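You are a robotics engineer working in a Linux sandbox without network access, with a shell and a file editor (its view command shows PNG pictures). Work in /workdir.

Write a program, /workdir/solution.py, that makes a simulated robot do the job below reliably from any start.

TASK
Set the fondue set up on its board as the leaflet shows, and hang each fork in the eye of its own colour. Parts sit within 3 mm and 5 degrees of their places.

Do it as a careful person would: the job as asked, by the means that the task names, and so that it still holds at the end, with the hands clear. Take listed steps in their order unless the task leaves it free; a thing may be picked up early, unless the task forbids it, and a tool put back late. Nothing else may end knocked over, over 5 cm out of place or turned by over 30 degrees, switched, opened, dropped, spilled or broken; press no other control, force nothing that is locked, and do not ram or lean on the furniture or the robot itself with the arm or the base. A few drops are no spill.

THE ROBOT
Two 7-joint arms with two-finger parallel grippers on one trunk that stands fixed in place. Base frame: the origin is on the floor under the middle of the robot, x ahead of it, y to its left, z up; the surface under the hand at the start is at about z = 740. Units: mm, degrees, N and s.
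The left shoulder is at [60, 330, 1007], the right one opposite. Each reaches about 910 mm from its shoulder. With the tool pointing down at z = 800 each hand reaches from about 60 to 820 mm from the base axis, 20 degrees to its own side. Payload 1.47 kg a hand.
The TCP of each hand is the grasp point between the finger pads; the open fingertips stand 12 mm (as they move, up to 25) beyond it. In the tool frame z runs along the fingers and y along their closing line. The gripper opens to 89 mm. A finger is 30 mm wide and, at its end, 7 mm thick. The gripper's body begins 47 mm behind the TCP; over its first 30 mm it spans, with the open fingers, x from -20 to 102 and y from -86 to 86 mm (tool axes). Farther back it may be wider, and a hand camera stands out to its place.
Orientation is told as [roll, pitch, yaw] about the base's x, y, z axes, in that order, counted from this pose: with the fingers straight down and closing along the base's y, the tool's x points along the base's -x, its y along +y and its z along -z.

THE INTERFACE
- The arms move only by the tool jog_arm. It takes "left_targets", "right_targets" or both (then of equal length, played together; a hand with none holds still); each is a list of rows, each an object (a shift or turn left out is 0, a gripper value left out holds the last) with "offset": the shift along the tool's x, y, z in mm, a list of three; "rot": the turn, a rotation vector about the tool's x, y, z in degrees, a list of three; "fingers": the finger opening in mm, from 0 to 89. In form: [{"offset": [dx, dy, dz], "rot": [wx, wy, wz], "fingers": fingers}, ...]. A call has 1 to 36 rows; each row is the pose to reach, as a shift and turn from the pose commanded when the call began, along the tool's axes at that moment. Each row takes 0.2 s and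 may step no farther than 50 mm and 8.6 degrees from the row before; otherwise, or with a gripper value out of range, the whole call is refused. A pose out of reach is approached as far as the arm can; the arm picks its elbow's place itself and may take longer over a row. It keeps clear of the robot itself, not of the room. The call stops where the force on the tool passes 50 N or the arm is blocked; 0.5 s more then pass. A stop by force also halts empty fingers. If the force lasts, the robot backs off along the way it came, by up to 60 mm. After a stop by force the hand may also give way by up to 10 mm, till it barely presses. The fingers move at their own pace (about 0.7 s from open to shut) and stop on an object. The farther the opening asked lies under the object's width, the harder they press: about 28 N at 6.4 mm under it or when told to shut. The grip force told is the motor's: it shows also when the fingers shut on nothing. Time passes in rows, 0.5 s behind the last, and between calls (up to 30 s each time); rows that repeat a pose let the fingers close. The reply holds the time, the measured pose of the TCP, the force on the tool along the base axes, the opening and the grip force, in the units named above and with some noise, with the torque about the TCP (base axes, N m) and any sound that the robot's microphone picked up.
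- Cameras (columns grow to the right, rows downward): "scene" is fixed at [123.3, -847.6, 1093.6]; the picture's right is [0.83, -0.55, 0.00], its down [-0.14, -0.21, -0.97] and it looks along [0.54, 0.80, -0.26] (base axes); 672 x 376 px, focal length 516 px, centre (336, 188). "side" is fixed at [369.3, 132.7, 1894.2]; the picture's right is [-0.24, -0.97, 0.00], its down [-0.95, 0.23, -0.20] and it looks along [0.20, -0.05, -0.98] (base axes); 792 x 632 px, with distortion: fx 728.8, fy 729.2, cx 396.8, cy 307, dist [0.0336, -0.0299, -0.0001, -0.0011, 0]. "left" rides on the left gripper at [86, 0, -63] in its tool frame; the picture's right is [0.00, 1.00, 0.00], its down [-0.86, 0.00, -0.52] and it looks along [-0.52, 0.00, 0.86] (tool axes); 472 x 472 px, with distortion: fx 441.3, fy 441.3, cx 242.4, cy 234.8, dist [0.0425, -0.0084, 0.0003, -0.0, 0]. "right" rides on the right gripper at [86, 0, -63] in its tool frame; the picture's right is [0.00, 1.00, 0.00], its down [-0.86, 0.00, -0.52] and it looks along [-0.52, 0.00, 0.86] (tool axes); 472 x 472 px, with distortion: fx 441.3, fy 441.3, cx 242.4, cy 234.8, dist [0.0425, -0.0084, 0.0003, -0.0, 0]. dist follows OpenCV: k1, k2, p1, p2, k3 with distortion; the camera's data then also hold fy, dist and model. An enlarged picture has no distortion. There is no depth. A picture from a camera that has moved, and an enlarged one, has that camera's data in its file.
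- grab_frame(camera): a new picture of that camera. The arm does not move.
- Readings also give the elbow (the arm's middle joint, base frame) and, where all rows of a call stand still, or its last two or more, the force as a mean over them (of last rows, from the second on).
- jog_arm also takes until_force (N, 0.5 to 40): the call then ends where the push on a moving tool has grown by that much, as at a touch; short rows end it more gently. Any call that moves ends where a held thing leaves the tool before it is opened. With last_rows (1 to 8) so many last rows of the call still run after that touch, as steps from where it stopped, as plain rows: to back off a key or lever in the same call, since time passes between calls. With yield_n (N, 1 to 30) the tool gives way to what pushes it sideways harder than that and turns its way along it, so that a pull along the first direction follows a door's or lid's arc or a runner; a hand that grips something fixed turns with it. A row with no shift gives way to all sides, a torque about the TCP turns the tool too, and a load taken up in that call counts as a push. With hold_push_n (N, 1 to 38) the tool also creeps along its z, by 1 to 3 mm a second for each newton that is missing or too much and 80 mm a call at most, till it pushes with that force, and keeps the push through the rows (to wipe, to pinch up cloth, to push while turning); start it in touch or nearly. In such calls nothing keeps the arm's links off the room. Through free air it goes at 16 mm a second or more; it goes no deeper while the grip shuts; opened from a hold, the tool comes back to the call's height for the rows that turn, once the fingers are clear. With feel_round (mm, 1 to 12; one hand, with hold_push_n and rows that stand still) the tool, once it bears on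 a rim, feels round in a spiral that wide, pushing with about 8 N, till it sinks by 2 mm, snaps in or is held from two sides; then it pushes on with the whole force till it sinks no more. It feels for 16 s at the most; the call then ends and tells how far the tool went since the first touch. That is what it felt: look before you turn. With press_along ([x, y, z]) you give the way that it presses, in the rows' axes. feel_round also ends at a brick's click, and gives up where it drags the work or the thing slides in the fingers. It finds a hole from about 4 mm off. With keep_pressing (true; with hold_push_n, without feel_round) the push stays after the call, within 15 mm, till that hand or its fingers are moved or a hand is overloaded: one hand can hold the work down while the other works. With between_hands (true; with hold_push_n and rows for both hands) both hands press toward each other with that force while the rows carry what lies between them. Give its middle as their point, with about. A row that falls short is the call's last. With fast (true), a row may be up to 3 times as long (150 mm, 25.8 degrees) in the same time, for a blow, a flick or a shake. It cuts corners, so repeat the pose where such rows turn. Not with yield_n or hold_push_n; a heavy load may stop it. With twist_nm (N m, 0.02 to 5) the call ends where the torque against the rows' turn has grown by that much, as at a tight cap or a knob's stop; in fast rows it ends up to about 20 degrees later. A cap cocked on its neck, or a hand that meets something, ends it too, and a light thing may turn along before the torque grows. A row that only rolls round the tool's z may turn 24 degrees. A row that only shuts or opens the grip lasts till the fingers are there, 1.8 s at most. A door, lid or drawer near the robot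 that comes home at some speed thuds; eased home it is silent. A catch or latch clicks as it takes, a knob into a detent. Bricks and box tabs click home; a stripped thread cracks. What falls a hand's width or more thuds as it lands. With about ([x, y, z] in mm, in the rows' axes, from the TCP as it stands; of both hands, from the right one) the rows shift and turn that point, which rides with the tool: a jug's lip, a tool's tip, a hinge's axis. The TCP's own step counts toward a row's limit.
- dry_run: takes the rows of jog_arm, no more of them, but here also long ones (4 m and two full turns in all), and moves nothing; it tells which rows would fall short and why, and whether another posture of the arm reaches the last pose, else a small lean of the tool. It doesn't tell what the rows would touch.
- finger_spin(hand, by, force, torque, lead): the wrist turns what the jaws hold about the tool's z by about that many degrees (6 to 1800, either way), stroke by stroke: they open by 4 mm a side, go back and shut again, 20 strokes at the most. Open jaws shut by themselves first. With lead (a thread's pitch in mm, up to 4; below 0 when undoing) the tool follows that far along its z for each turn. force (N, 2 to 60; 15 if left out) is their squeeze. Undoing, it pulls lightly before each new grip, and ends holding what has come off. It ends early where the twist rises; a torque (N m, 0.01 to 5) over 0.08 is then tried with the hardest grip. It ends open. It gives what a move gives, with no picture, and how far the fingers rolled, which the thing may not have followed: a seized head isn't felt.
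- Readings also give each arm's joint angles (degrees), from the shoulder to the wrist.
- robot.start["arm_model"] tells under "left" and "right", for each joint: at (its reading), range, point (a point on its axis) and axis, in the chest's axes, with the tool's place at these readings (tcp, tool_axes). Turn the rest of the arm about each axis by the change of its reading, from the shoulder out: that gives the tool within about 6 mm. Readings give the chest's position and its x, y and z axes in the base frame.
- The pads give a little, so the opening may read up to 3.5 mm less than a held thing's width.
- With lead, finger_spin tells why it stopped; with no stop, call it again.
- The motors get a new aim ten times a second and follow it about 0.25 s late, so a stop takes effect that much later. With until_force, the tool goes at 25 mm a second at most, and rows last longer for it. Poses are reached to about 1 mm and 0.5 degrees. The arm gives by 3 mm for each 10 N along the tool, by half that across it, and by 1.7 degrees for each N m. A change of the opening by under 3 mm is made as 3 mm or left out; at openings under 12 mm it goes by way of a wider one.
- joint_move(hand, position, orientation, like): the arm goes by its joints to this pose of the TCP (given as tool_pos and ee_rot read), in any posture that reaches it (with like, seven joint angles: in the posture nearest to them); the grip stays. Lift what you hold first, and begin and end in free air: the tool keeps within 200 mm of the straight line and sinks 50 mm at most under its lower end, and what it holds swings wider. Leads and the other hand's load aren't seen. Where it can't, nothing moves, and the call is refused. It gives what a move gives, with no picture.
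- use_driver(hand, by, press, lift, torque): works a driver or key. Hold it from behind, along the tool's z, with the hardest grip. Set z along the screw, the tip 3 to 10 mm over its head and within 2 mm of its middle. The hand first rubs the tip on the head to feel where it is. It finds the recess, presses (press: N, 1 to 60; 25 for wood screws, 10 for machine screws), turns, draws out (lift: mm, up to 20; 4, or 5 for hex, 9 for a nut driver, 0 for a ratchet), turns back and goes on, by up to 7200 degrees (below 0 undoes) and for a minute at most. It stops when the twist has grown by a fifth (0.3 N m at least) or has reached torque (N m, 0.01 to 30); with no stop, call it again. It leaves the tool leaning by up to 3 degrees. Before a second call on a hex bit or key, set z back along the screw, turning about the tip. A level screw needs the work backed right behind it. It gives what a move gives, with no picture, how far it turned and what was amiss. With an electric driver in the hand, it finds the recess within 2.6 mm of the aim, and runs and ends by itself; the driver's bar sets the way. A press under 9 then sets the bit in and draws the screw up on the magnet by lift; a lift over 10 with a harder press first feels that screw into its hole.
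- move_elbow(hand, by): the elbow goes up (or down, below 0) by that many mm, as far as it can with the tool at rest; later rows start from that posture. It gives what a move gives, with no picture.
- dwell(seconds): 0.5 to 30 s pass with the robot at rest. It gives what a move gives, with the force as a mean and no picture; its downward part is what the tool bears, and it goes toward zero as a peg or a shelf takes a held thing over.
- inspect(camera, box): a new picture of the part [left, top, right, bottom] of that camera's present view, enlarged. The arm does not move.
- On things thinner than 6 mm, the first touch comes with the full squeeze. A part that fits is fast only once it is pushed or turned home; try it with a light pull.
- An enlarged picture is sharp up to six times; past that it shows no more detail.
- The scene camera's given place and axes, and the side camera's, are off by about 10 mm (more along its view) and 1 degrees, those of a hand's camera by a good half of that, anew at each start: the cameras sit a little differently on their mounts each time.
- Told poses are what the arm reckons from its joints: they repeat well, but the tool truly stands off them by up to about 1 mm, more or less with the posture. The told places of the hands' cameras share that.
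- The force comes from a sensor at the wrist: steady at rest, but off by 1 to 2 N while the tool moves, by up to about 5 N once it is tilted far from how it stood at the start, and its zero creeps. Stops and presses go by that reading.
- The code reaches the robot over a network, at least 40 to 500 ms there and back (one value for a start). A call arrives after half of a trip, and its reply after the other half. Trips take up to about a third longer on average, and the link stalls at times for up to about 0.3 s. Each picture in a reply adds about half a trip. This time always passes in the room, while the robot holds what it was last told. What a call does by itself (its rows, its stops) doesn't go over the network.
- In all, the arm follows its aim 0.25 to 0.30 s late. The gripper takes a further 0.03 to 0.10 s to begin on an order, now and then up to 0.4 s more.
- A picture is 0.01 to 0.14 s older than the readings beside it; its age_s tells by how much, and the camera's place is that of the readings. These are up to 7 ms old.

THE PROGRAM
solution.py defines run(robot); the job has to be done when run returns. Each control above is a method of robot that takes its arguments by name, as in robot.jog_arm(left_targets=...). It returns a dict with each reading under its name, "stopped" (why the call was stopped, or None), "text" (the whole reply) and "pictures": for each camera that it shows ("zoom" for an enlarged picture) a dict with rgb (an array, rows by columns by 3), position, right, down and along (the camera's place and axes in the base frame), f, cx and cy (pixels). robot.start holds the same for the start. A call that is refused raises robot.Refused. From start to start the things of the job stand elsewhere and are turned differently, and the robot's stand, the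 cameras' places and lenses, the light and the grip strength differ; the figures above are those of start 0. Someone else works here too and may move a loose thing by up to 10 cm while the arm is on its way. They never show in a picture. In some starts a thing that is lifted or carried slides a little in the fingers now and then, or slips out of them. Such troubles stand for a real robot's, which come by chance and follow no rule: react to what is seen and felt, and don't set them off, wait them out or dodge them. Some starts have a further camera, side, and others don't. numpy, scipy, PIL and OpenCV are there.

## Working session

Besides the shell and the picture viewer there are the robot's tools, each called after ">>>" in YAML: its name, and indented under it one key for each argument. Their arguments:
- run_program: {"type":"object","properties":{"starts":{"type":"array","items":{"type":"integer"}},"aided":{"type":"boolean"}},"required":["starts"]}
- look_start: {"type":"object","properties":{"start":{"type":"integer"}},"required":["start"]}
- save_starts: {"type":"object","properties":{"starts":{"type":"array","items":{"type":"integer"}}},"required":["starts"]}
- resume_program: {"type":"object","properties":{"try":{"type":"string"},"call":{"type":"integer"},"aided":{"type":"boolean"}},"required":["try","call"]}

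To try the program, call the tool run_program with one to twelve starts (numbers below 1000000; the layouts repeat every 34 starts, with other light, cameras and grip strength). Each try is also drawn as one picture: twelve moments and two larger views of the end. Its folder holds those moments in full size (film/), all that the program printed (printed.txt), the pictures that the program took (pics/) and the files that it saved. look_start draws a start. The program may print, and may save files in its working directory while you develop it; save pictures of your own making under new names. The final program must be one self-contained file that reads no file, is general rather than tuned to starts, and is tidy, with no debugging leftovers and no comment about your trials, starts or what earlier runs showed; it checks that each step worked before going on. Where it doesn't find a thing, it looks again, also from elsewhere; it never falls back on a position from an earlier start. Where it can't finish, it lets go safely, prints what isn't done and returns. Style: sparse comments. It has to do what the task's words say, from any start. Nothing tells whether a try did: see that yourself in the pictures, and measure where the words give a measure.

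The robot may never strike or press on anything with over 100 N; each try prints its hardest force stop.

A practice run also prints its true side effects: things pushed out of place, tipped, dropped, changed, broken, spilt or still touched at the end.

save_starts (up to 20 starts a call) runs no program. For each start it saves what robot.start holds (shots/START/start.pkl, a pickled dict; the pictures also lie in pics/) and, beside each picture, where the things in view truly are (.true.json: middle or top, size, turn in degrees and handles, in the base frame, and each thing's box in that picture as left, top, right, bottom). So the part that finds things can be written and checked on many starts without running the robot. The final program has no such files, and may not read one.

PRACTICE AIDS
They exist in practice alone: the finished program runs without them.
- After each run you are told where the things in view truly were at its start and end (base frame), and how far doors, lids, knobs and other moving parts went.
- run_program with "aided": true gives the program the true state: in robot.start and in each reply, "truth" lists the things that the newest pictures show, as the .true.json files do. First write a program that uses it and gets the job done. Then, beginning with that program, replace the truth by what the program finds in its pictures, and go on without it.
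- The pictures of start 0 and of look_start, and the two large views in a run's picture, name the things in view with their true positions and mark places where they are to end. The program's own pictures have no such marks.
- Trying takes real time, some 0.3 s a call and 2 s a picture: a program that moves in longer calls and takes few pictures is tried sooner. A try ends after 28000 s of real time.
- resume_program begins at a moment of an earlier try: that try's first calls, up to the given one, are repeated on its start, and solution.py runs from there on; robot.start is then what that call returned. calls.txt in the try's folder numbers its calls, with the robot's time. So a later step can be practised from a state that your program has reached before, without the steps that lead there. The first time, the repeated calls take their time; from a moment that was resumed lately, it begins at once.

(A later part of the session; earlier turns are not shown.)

View /workdir/dev/m.png

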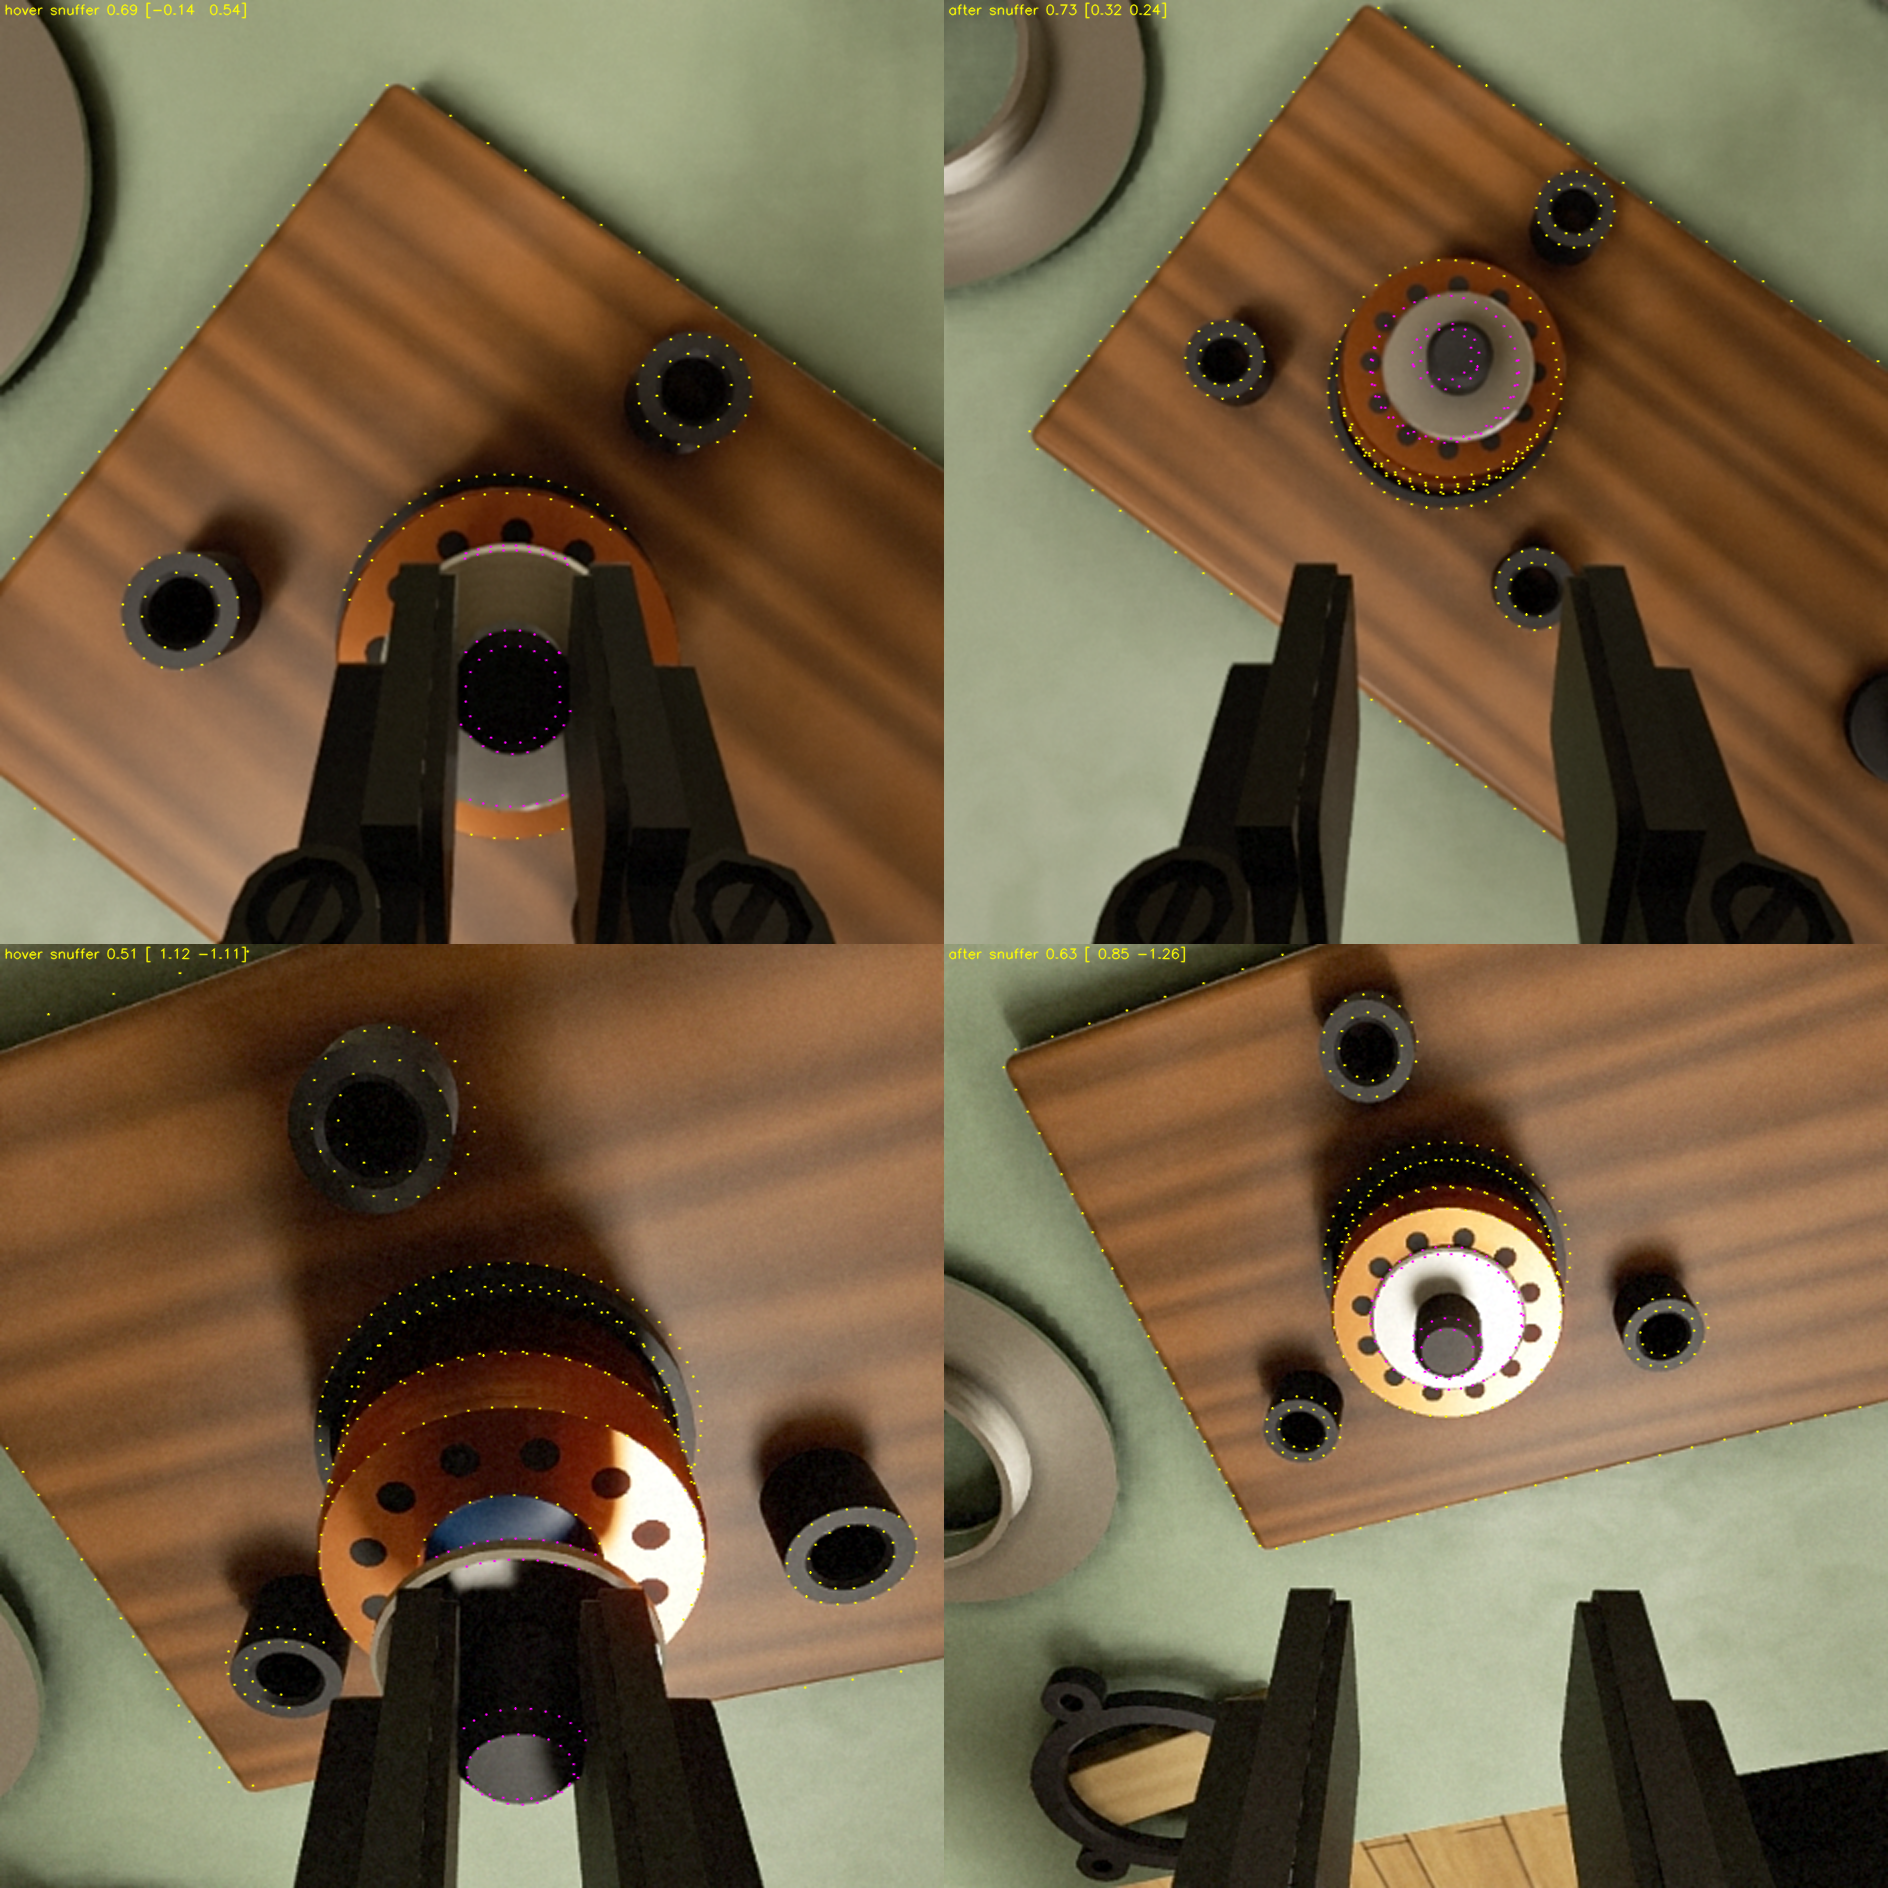

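```bash
cd /workdir && cat build.sh && wc -l src/* dev/hook.py && cat src/a_base* src/b_arm*
```

```text
#!/bin/bash
cd /workdir; cat src/a_base.py src/b_arm.py src/c_vision.py src/d_shapes.py src/e_things.py src/f_job.py > solution.py
[ "$1" = dev ] && cat dev/hook.py >> solution.py
python -c "import solution"
  122 src/a_base.py
  342 src/b_arm.py
  426 src/c_vision.py
  104 src/d_shapes.py
  152 src/e_things.py
  577 src/f_job.py
   87 dev/hook.py
 1810 total
"""Sets up the fondue set on its board and hangs each fork in the eye of its colour.

Lengths are in mm and angles in degrees. Poses are 4 x 4 matrices in the base frame.
"""
import itertools
from contextlib import suppress
from dataclasses import dataclass, field, replace
from functools import cached_property

import cv2
import numpy as np
from scipy.optimize import least_squares
from scipy.spatial.transform import Rotation

TABLE = 740.0


class Setback(Exception):
    """A step did not work; it may be tried again."""


# ---------------------------------------------------------------- poses

def frame(position=(0, 0, 0), rotation=None):
    pose = np.eye(4)
    pose[:3, 3] = position
    if rotation is not None:
        pose[:3, :3] = rotation
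    return pose


def shift(x=0.0, y=0.0, z=0.0):
    return frame((x, y, z))


def turn(axis, angle):
    c, s = np.cos(np.radians(angle)), np.sin(np.radians(angle))
    i, j = {"x": (1, 2), "y": (2, 0), "z": (0, 1)}[axis]
    pose = np.eye(4)
    pose[i, i], pose[i, j], pose[j, i], pose[j, j] = c, -s, s, c
    return pose


def nudge(sixes):
    """The pose for a shift and a rotation vector, or a stack of poses for a stack of them."""
    poses = np.tile(np.eye(4), sixes.shape[:-1] + (1, 1))
    poses[..., :3, :3] = Rotation.from_rotvec(sixes[..., 3:], degrees=True).as_matrix()
    poses[..., :3, 3] = sixes[..., :3]
    return poses


def as_six(pose):
    return np.r_[pose[:3, 3], Rotation.from_matrix(pose[:3, :3]).as_rotvec(degrees=True)]


def standing(x, y, z, yaw=0.0):
    return shift(x, y, z) @ turn("z", yaw)


def pointing(bearing, tilt):
    """Fingers down, then tilted towards the bearing; the camera is on that side."""
    return turn("z", bearing) @ turn("y", -tilt) @ turn("x", 180)


def at_height(pose, z):
    return shift(z=z - pose[2, 3]) @ pose


def inverse(pose):
    return np.linalg.inv(pose)


def apply(pose, points):
    return np.asarray(points, float) @ np.swapaxes(pose[..., :3, :3], -1, -2) + pose[..., None, :3, 3]


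def yaw_of(pose):
    return np.degrees(np.arctan2(-pose[0, 1], pose[1, 1]))


def lean_of(pose):
    return np.degrees(np.arccos(np.clip(pose[2, 2], -1, 1)))


def unrolled(pose):
    """The pose turned about its own z so that its x points as far up as it can."""
    return pose @ turn("z", np.degrees(np.arctan2(pose[2, 1], pose[2, 0])))


def wrap(angle, period=360.0):
    return (angle + period / 2) % period - period / 2


def length(vectors):
    return np.linalg.norm(vectors, axis=-1)


def unit(vectors):
    return vectors / (length(vectors)[..., None] + 1e-9)


def apart(a, b):
    six = as_six(inverse(a) @ b)
    return length(six[:3]), length(six[3:])


def offset(a, b):
    """Level distance between two poses."""
    return length(a[:2, 3] - b[:2, 3])


def between(a, b, shares):
    """Poses on the straight way from a to b; both may be stacks of poses."""
    shares = np.asarray(shares, float)[:, None]
    spin = Rotation.from_matrix(np.swapaxes(a[..., :3, :3], -1, -2) @ b[..., :3, :3]).as_rotvec()
    spins = spin[..., None, :] * shares
    poses = np.zeros(spins.shape[:-1] + (4, 4))
    turns = Rotation.from_rotvec(spins.reshape(-1, 3)).as_matrix().reshape(spins.shape + (3,))
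    poses[..., :3, :3] = a[..., None, :3, :3] @ turns
    poses[..., 3] = a[..., None, :, 3] + (b - a)[..., None, :, 3] * shares
    return poses


# ---------------------------------------------------------------- arms

FINGERS_DOWN = np.diag([-1.0, 1.0, -1.0])
AMPLE = 30.0  # a margin beyond this earns a plan nothing more
FINGER_BALLS = 12


def fingertip(opening):
    """How far the fingertips stand beyond the TCP."""
    return np.interp(opening, (0, 12, 30, 47, 60, 75, 89), (24.1, 24.8, 24.4, 23.1, 20.8, 17.1, 12.4))


def tool_balls(opening):
    """Balls (x, y, z, radius) that cover the gripper; the fingers' come first."""
    tip, half = fingertip(opening), opening / 2
    finger = ((11.5, 3.5, 4, 4), (8, 7, 21, 8), (6, 11, 42, 11))
    balls = [(i * x, j * (half + y), tip - z, r) for x, y, z, r in finger for i in (1, -1) for j in (1, -1)]
    balls += [(0, j * (30 + 0.42 * opening), -62, 21) for j in (1, -1)]
    balls += [(0, 0, -68, 22), (0, 28, -105, 38), (0, -28, -105, 38), (-42, 0, -100, 30),
              (88, 0, -66, 22), (56, 0, -98, 16), (0, 0, -165, 48), (0, 0, -240, 52)]
    return np.array(balls)


def prism(pose, top, radius=0.0, half=(0.0, 0.0), lean=0.0):
    """An obstacle that rises from the table: a rounded rectangle, which may lean along its x."""
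    return np.array([pose[0, 3], pose[1, 3], np.radians(yaw_of(pose)), *half, radius, top, lean])


def rod(a, b, radius, top):
    way = (b - a)[:2]
    return np.array([*(a + b)[:2] / 2, np.arctan2(way[1], way[0]), length(way) / 2, 0, radius, top, 0])


def room_gaps(centres, radii, obstacles):
    x, y, z = np.moveaxis(centres.astype(np.float32), -1, 0)
    gaps = np.full(x.shape, 500, np.float32)
    for cx, cy, yaw, half_x, half_y, radius, top, lean in np.float32(obstacles):
        c, s, dx, dy = np.cos(yaw), np.sin(yaw), x - cx, y - cy
        u = np.abs(c * dx + s * dy - lean * (np.minimum(z, top) - TABLE)) - half_x
        v = np.abs(c * dy - s * dx) - half_y
        side = np.hypot(np.maximum(u, 0), np.maximum(v, 0)) - radius
        gaps = np.minimum(gaps, np.hypot(np.maximum(side, 0), np.maximum(z - top, 0)))
    return gaps - radii


def tool_gap(poses, opening, obstacles):
    """Clearance of the gripper. The fingers are meant to come near things, and so count less."""
    balls = tool_balls(opening)
    centres = apply(poses, balls[:, :3])
    gaps = room_gaps(centres, balls[:, 3], obstacles)
    body = np.minimum(gaps, centres[..., 2] - balls[:, 3] - TABLE)[..., FINGER_BALLS:]
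    return np.minimum(4 * gaps[..., :FINGER_BALLS].min(-1), 1.5 * body.min(-1))


def segment_gaps(points, a, b):
    along = np.clip(((points - a) * (b - a)).sum(-1) / ((b - a) ** 2).sum(-1), 0, 1)
    return length(points - a - along[..., None] * (b - a))


class Chain:
    """The joints of one arm; every method takes a batch of postures (radians)."""

    def __init__(self, model, chest):
        self.zero = np.radians(model["at"])
        self.low, self.high = np.radians(model["range"]).T
        self.points = apply(chest, model["point"])
        self.axes = unit(np.array(model["axis"]) @ chest[:3, :3].T)
        self.tool = chest @ frame(model["tcp"], Rotation.from_matrix(np.transpose(model["tool_axes"])).as_matrix())
        self.skews = [np.cross(np.eye(3), axis) for axis in self.axes]

    def forward(self, q):
        spin, move = np.tile(np.eye(3), (len(q), 1, 1)), np.zeros((len(q), 3))
        axes, joints = np.zeros((2, len(q), 7, 3))
        for i, skew in enumerate(self.skews):
            axes[:, i], joints[:, i] = spin @ self.axes[i], spin @ self.points[i] + move
            angle = (q[:, i] - self.zero[i])[:, None, None]
            spin = spin @ (np.eye(3) + np.sin(angle) * skew + (1 - np.cos(angle)) * (skew @ skew))
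            move = joints[:, i] - spin @ self.points[i]
        poses = np.tile(np.eye(4), (len(q), 1, 1))
        poses[:, :3, :3], poses[:, :3, 3] = spin @ self.tool[:3, :3], spin @ self.tool[:3, 3] + move
        jacobians = np.concatenate([np.cross(axes, poses[:, None, :3, 3] - joints) / 1000, axes], 2)
        return poses, np.swapaxes(jacobians, 1, 2), joints

    def solve(self, q, goals, steps):
        """Least joint motion towards the goals, which is also how the arm follows rows."""
        for _ in range(steps):
            poses, jac, _ = self.forward(q)
            spins = goals[..., :3, :3] @ np.swapaxes(poses[:, :3, :3], 1, 2)
            error = np.c_[(goals[..., :3, 3] - poses[:, :3, 3]) / 1000, Rotation.from_matrix(spins).as_rotvec()]
            back = np.swapaxes(jac, 1, 2)
            step = (back @ np.linalg.solve(jac @ back + 1e-5 * np.eye(6), error[..., None]))[..., 0]
            q = np.clip(q + step / np.maximum(1, np.abs(step).max(1, keepdims=True) / 0.5), self.low, self.high)
        return q, length(error) < 2e-3

    def limb_balls(self, joints):
        elbow, wrist = joints[:, 3:4], joints[:, 4:5]
        shares = np.array([0, 0.3, 0.55, 0.8, 1])[:, None]
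        return elbow + (wrist - elbow) * shares, np.array([62, 70, 60, 45, 50.0])

    def own_gap(self, poses, joints, balls):
        """Clearance of the wrist, the gripper and its load from the rest of this arm."""
        limbs, radii = self.limb_balls(joints)
        centres = np.concatenate([apply(poses, balls[:, :3]), limbs[:, 3:]], 1)
        radii = np.r_[balls[:, 3], radii[3:]]
        shoulder = joints[:, :1]
        foot = segment_gaps(centres, shoulder - (0, 0, 300), shoulder) - radii - 68
        upper = segment_gaps(centres, shoulder, joints[:, 2:3]) - radii - 55
        fore = segment_gaps(centres, joints[:, 3:4], joints[:, 4:5]) - radii - 42
        fore = fore[:, :-2][:, balls[:, 2] > -150]
        return np.minimum(np.minimum(foot, upper).min(1), fore.min(1))

    def margin(self, q, opening, obstacles):
        poses, jac, joints = self.forward(q)
        limits = np.degrees(np.minimum(q - self.low, self.high - q).min(1))
        ease = np.sqrt(np.abs(np.linalg.eigvalsh(jac @ np.swapaxes(jac, 1, 2))[:, 0]))
        limbs, radii = self.limb_balls(joints)
        room = room_gaps(limbs, radii, obstacles).min(1)
        above = (limbs[..., 2] - radii).min(1) - TABLE - 80
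        own = self.own_gap(poses, joints, tool_balls(opening))
        return np.min([2.5 * limits, 450 * ease, room - 10, above, own], 0)


@dataclass
class Plan:
    hand: "Hand"
    choice: object
    posture: np.ndarray
    margin: float = 0.0
    score: float = 0.0


class Hand:
    """One arm with its gripper and camera."""

    def __init__(self, robot, readings, name):
        self.robot, self.readings, self.name = robot, readings, name
        self.side = 1 if name == "left" else -1
        chest = frame(readings["chest position"], np.transpose(readings["chest axes"]))
        self.chain = Chain(readings["arm_model"][name], chest)
        self.shoulder = self.chain.points[0]
        self.aim = self.pose
        self.opening = self.gap
        self.mount = np.eye(4)
        self.balance = np.ones(3, np.float32)
        self.other = None
        self.brink = 0.0  # x of the table's front edge; loads stay beyond it

    @property
    def pose(self):
        spin = Rotation.from_euler("xyz", self.readings[f"{self.name}_ee_rot"], degrees=True).as_matrix()
        return frame(self.readings[f"{self.name}_tool_pos"], spin @ FINGERS_DOWN)

    @property
    def posture(self):
        return np.radians(self.readings[f"{self.name}_joint angles"])

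    @property
    def gap(self):
        return self.readings[f"{self.name}_finger_gap"]

    @property
    def force(self):
        return np.array(self.readings[f"{self.name}_contact_force"])

    def bearing(self, pose):
        return np.degrees(np.arctan2(pose[1, 3] - self.shoulder[1], pose[0, 3] - self.shoulder[0]))

    def call(self, control, **arguments):
        try:
            reply = getattr(self.robot, control)(**arguments)
        except self.robot.Refused as refusal:
            raise Setback(f"{control} was refused: {refusal}") from None
        self.readings.update({key: value for key, value in reply.items() if key.startswith(("left_", "right_"))})
        return reply

    def follow(self, poses, **options):
        """Runs through the poses; gives why it stopped, or None."""
        size = 36 if options else 22
        for first in range(0, len(poses), size):
            batch = poses[first:first + size]
            sixes = [as_six(inverse(self.aim) @ pose) for pose in batch]
            rows = [{"offset": six[:3].tolist(), "rot": six[3:].tolist()} for six in sixes]
            stopped = self.call("jog_arm", **{f"{self.name}_targets": rows}, **options)["stopped"]
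            self.aim = batch[-1]
            if stopped:
                self.aim = self.pose
                return stopped
        return None

    def move(self, *goals, pace=40.0):
        """Straight moves through free air."""
        poses = [self.aim]
        for goal in goals:
            distance, angle = apart(poses[-1], goal)
            count = int(1.3 * max(distance / pace, angle / min(8, pace / 4))) + 1
            shares = np.arange(1, count + 1) / count
            poses += list(between(poses[-1], goal, shares - 0.045 * np.sin(2 * np.pi * shares)))
        stopped = self.follow(poses[1:] + [poses[-1]] * 2)
        distance, angle = apart(self.pose, goals[-1])
        if stopped or distance > 6 or angle > 3:
            self.aim = self.pose
            raise Setback(stopped or f"the {self.name} hand fell short by {distance:.0f} mm and {angle:.0f} degrees")
        self.aim = between(self.aim, self.pose, [0.3])[0]

    def feel(self, goal, force, pace=2.0):
        """A slow straight move that ends at a touch; tells whether it touched."""
        distance, angle = apart(self.aim, goal)
        count = int(max(distance / pace, angle / 2)) + 1
        poses = list(between(self.aim, goal, np.arange(1, count + 1) / count))
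        return self.follow(poses + [goal] * 2, until_force=force) is not None

    def look(self, box=None):
        if box is None:
            return View(self.call("grab_frame", camera=self.name)["pictures"][self.name], self)
        return View(self.call("inspect", camera=self.name, box=box)["pictures"]["zoom"], self)

    def fingers(self, opening):
        self.opening = float(np.clip(opening, 0, 89))
        self.call("jog_arm", **{f"{self.name}_targets": [{"fingers": self.opening}]})

    def seeds(self, goals):
        """Postures from which to search for each goal: the elbow swung both ways, the wrist both ways."""
        bearings = np.arctan2(goals[:, 1, 3] - self.shoulder[1], goals[:, 0, 3] - self.shoulder[0])
        rolls = bearings - np.arctan2(goals[:, 1, 0], goals[:, 0, 0])
        shapes = [(-0.9 * swing, -0.2, swing, 1.9, flip, 1.1 if flip == 0 else -0.8, flip)
                  for swing in (0, 0.6, -0.6, 1.3, -1.3) for flip in (0, 2.6, -2.6)]
        q = np.tile(shapes, (len(goals), 1, 1))
        q[..., 0] += bearings[:, None]
        q[..., 6] = wrap(q[..., 6] + rolls[:, None], 2 * np.pi)
        return np.concatenate([np.clip(q, self.chain.low, self.chain.high),
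                               np.tile(self.posture, (len(goals), 1, 1))], 1)

    def rate(self, paths, opening, obstacles):
        """For each path of poses: the best posture to begin with, and the least margin along it."""
        seeds = self.seeds(paths[:, 0])
        owner = np.repeat(np.arange(len(paths)), seeds.shape[1])
        first, reached = self.chain.solve(seeds.reshape(-1, 7), paths[owner, 0], 16)
        q, margins = first.copy(), np.where(reached, AMPLE, -1.0)
        for step in range(paths.shape[1]):
            live = margins > 0
            if not live.any():
                break
            q[live], reached = self.chain.solve(q[live], paths[owner[live], step], 4)
            margins[live] = np.minimum(margins[live], np.where(reached, self.chain.margin(q[live], opening, obstacles), -1))
        detour = length(first - self.posture) + 2 * np.abs(first[:, 2]) + np.abs(first[:, 4])
        best = (margins - 0.8 * detour).reshape(len(paths), -1).argmax(1) + np.arange(len(paths)) * seeds.shape[1]
        return first[best], margins[best], 0.8 * detour[best]

    def way_gap(self, q, load, obstacles):
        poses, _, joints = self.chain.forward(q)
        balls = np.vstack([tool_balls(max(self.opening, self.gap)), load])
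        limbs, radii = self.chain.limb_balls(joints)
        centres, radii = np.concatenate([apply(poses, balls[:, :3]), limbs], 1), np.r_[balls[:, 3], radii]
        room = np.minimum(room_gaps(centres, radii, obstacles), centres[..., 2] - radii - TABLE - 60)
        headroom = np.maximum(1330 - centres[..., 2], 620 - centres[..., 0]) + 60 - radii
        other = (length(centres[:, :, None] - self.other.balls()[:, :3]) - self.other.balls()[:, 3]).min(2) - radii
        over = apply(poses, load[:, :3])[..., 0].min(1, initial=1000) - self.brink
        return np.min([*np.min([room, headroom, other], 2), over, self.chain.own_gap(poses, joints, balls) + 20], 0)

    def balls(self):
        poses, _, joints = self.chain.forward(self.posture[None])
        tool, (limbs, radii) = tool_balls(89)[FINGER_BALLS - 4:], self.chain.limb_balls(joints)
        return np.vstack([np.c_[apply(poses[0], tool[:, :3]), tool[:, 3]], np.c_[limbs[0], radii],
                          np.r_[self.shoulder, 80], np.r_[joints[0, :3:2].mean(0), 70]])

    def travel(self, goal, obstacles, load=np.zeros((0, 4))):
        """Goes to a posture by the joints, round the obstacles."""
        start, shares = self.posture, np.linspace(0, 1, 13)[:, None]
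        wanted = min(40, self.way_gap(np.array([start, goal]), load, obstacles).min() - 4)
        random = np.random.default_rng(0)
        routes = []
        for spread in (0, 0.25, 0.5, 0.8):
            vias = (start + goal) / 2 + spread * random.normal(size=(90 if spread else 1, 7))
            vias = np.clip(vias, self.chain.low + 0.1, self.chain.high - 0.1)[:, None]
            ways = np.concatenate([start + (vias - start) * shares, vias + (goal - vias) * shares[1:]], 1)
            gaps = self.way_gap(ways.reshape(-1, 7), load, obstacles).reshape(len(ways), -1).min(1)
            lengths = length(np.diff(ways, axis=1)).sum(1)
            routes += [(min(gap, wanted), -far, way) for gap, far, way in zip(gaps, lengths, ways)]
            gap, _, way = max(routes, key=lambda route: route[:2])
            if gap >= wanted:
                break
        if gap < min(15, wanted):
            raise Setback(f"the {self.name} arm has no free way")
        self.hop(way)

    def hop(self, way):
        poses = self.chain.forward(way)[0]
        line = np.linspace(0, 1, len(way))[:, None]
        straight = np.abs(way - way[0] - (way[-1] - way[0]) * line).max() < 0.03
        bulge = segment_gaps(poses[:, :3, 3], poses[0, :3, 3], poses[-1, :3, 3] + 0.01).max()
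        sag = min(poses[0, 2, 3], poses[-1, 2, 3]) - poses[:, 2, 3].min()
        if len(way) < 3 or (straight and bulge < 90 and sag < 25):
            angles = Rotation.from_matrix(poses[-1, :3, :3] @ FINGERS_DOWN).as_euler("xyz", degrees=True)
            try:
                stopped = self.call("joint_move", hand=self.name, position=poses[-1, :3, 3].tolist(),
                                    orientation=angles.tolist(), like=np.degrees(way[-1]).tolist())["stopped"]
            except Setback:
                if len(way) < 3:
                    return self.move(poses[-1])
            else:
                self.aim = self.pose if stopped else poses[-1]
                if stopped:
                    raise Setback(stopped)
                return
        self.hop(way[:len(way) // 2 + 1])
        self.hop(way[len(way) // 2:])


def worth(margin):
    return np.minimum(margin, AMPLE) - 2 * np.maximum(0, 10 - margin)


def choose(options, steps, opening, obstacles):
    """The best plan among options (cost, hand, choice, key poses); None if none will do."""
    best = None
    for hand in dict.fromkeys(option[1] for option in options):
        own = [option for option in options if option[1] is hand]
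        keys = np.array([option[3] for option in own])
        stretch = length(apply(keys, [(0, 0, -247)])[..., 0, :] - hand.shoulder).max(1)
        near = np.flatnonzero(stretch < 712)
        if not len(near):
            continue
        keys = keys[near]
        legs = [between(keys[:, i], keys[:, i + 1], np.arange(1, n + 1) / n) for i, n in enumerate(steps)]
        paths = np.concatenate([keys[:, :1]] + legs, 1)
        around = obstacles + [prism(frame(hand.other.shoulder), hand.other.shoulder[2] + 200, 110)]
        gaps = tool_gap(paths, opening, around).min(1)
        costs = np.array([own[i][0] for i in near])
        hopes = worth(gaps) + worth((716 - stretch[near]) * 1.2) - costs
        order = [i for i in np.argsort(-hopes, kind="stable") if gaps[i] > 2]
        for first in range(0, min(len(order), 320), 40):
            batch = order[first:first + 40]
            if best and best.score + 6 >= hopes[batch[0]]:
                break
            postures, margins, detours = hand.rate(paths[batch], opening, around)
            for i, posture, margin, detour in zip(batch, postures, margins, detours):
                score = worth(gaps[i]) + worth(margin) - costs[i] - detour
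                if margin > 2 and (best is None or score > best.score):
                    best = Plan(hand, own[near[i]][2], posture, min(margin, gaps[i]), score)
    return best
```

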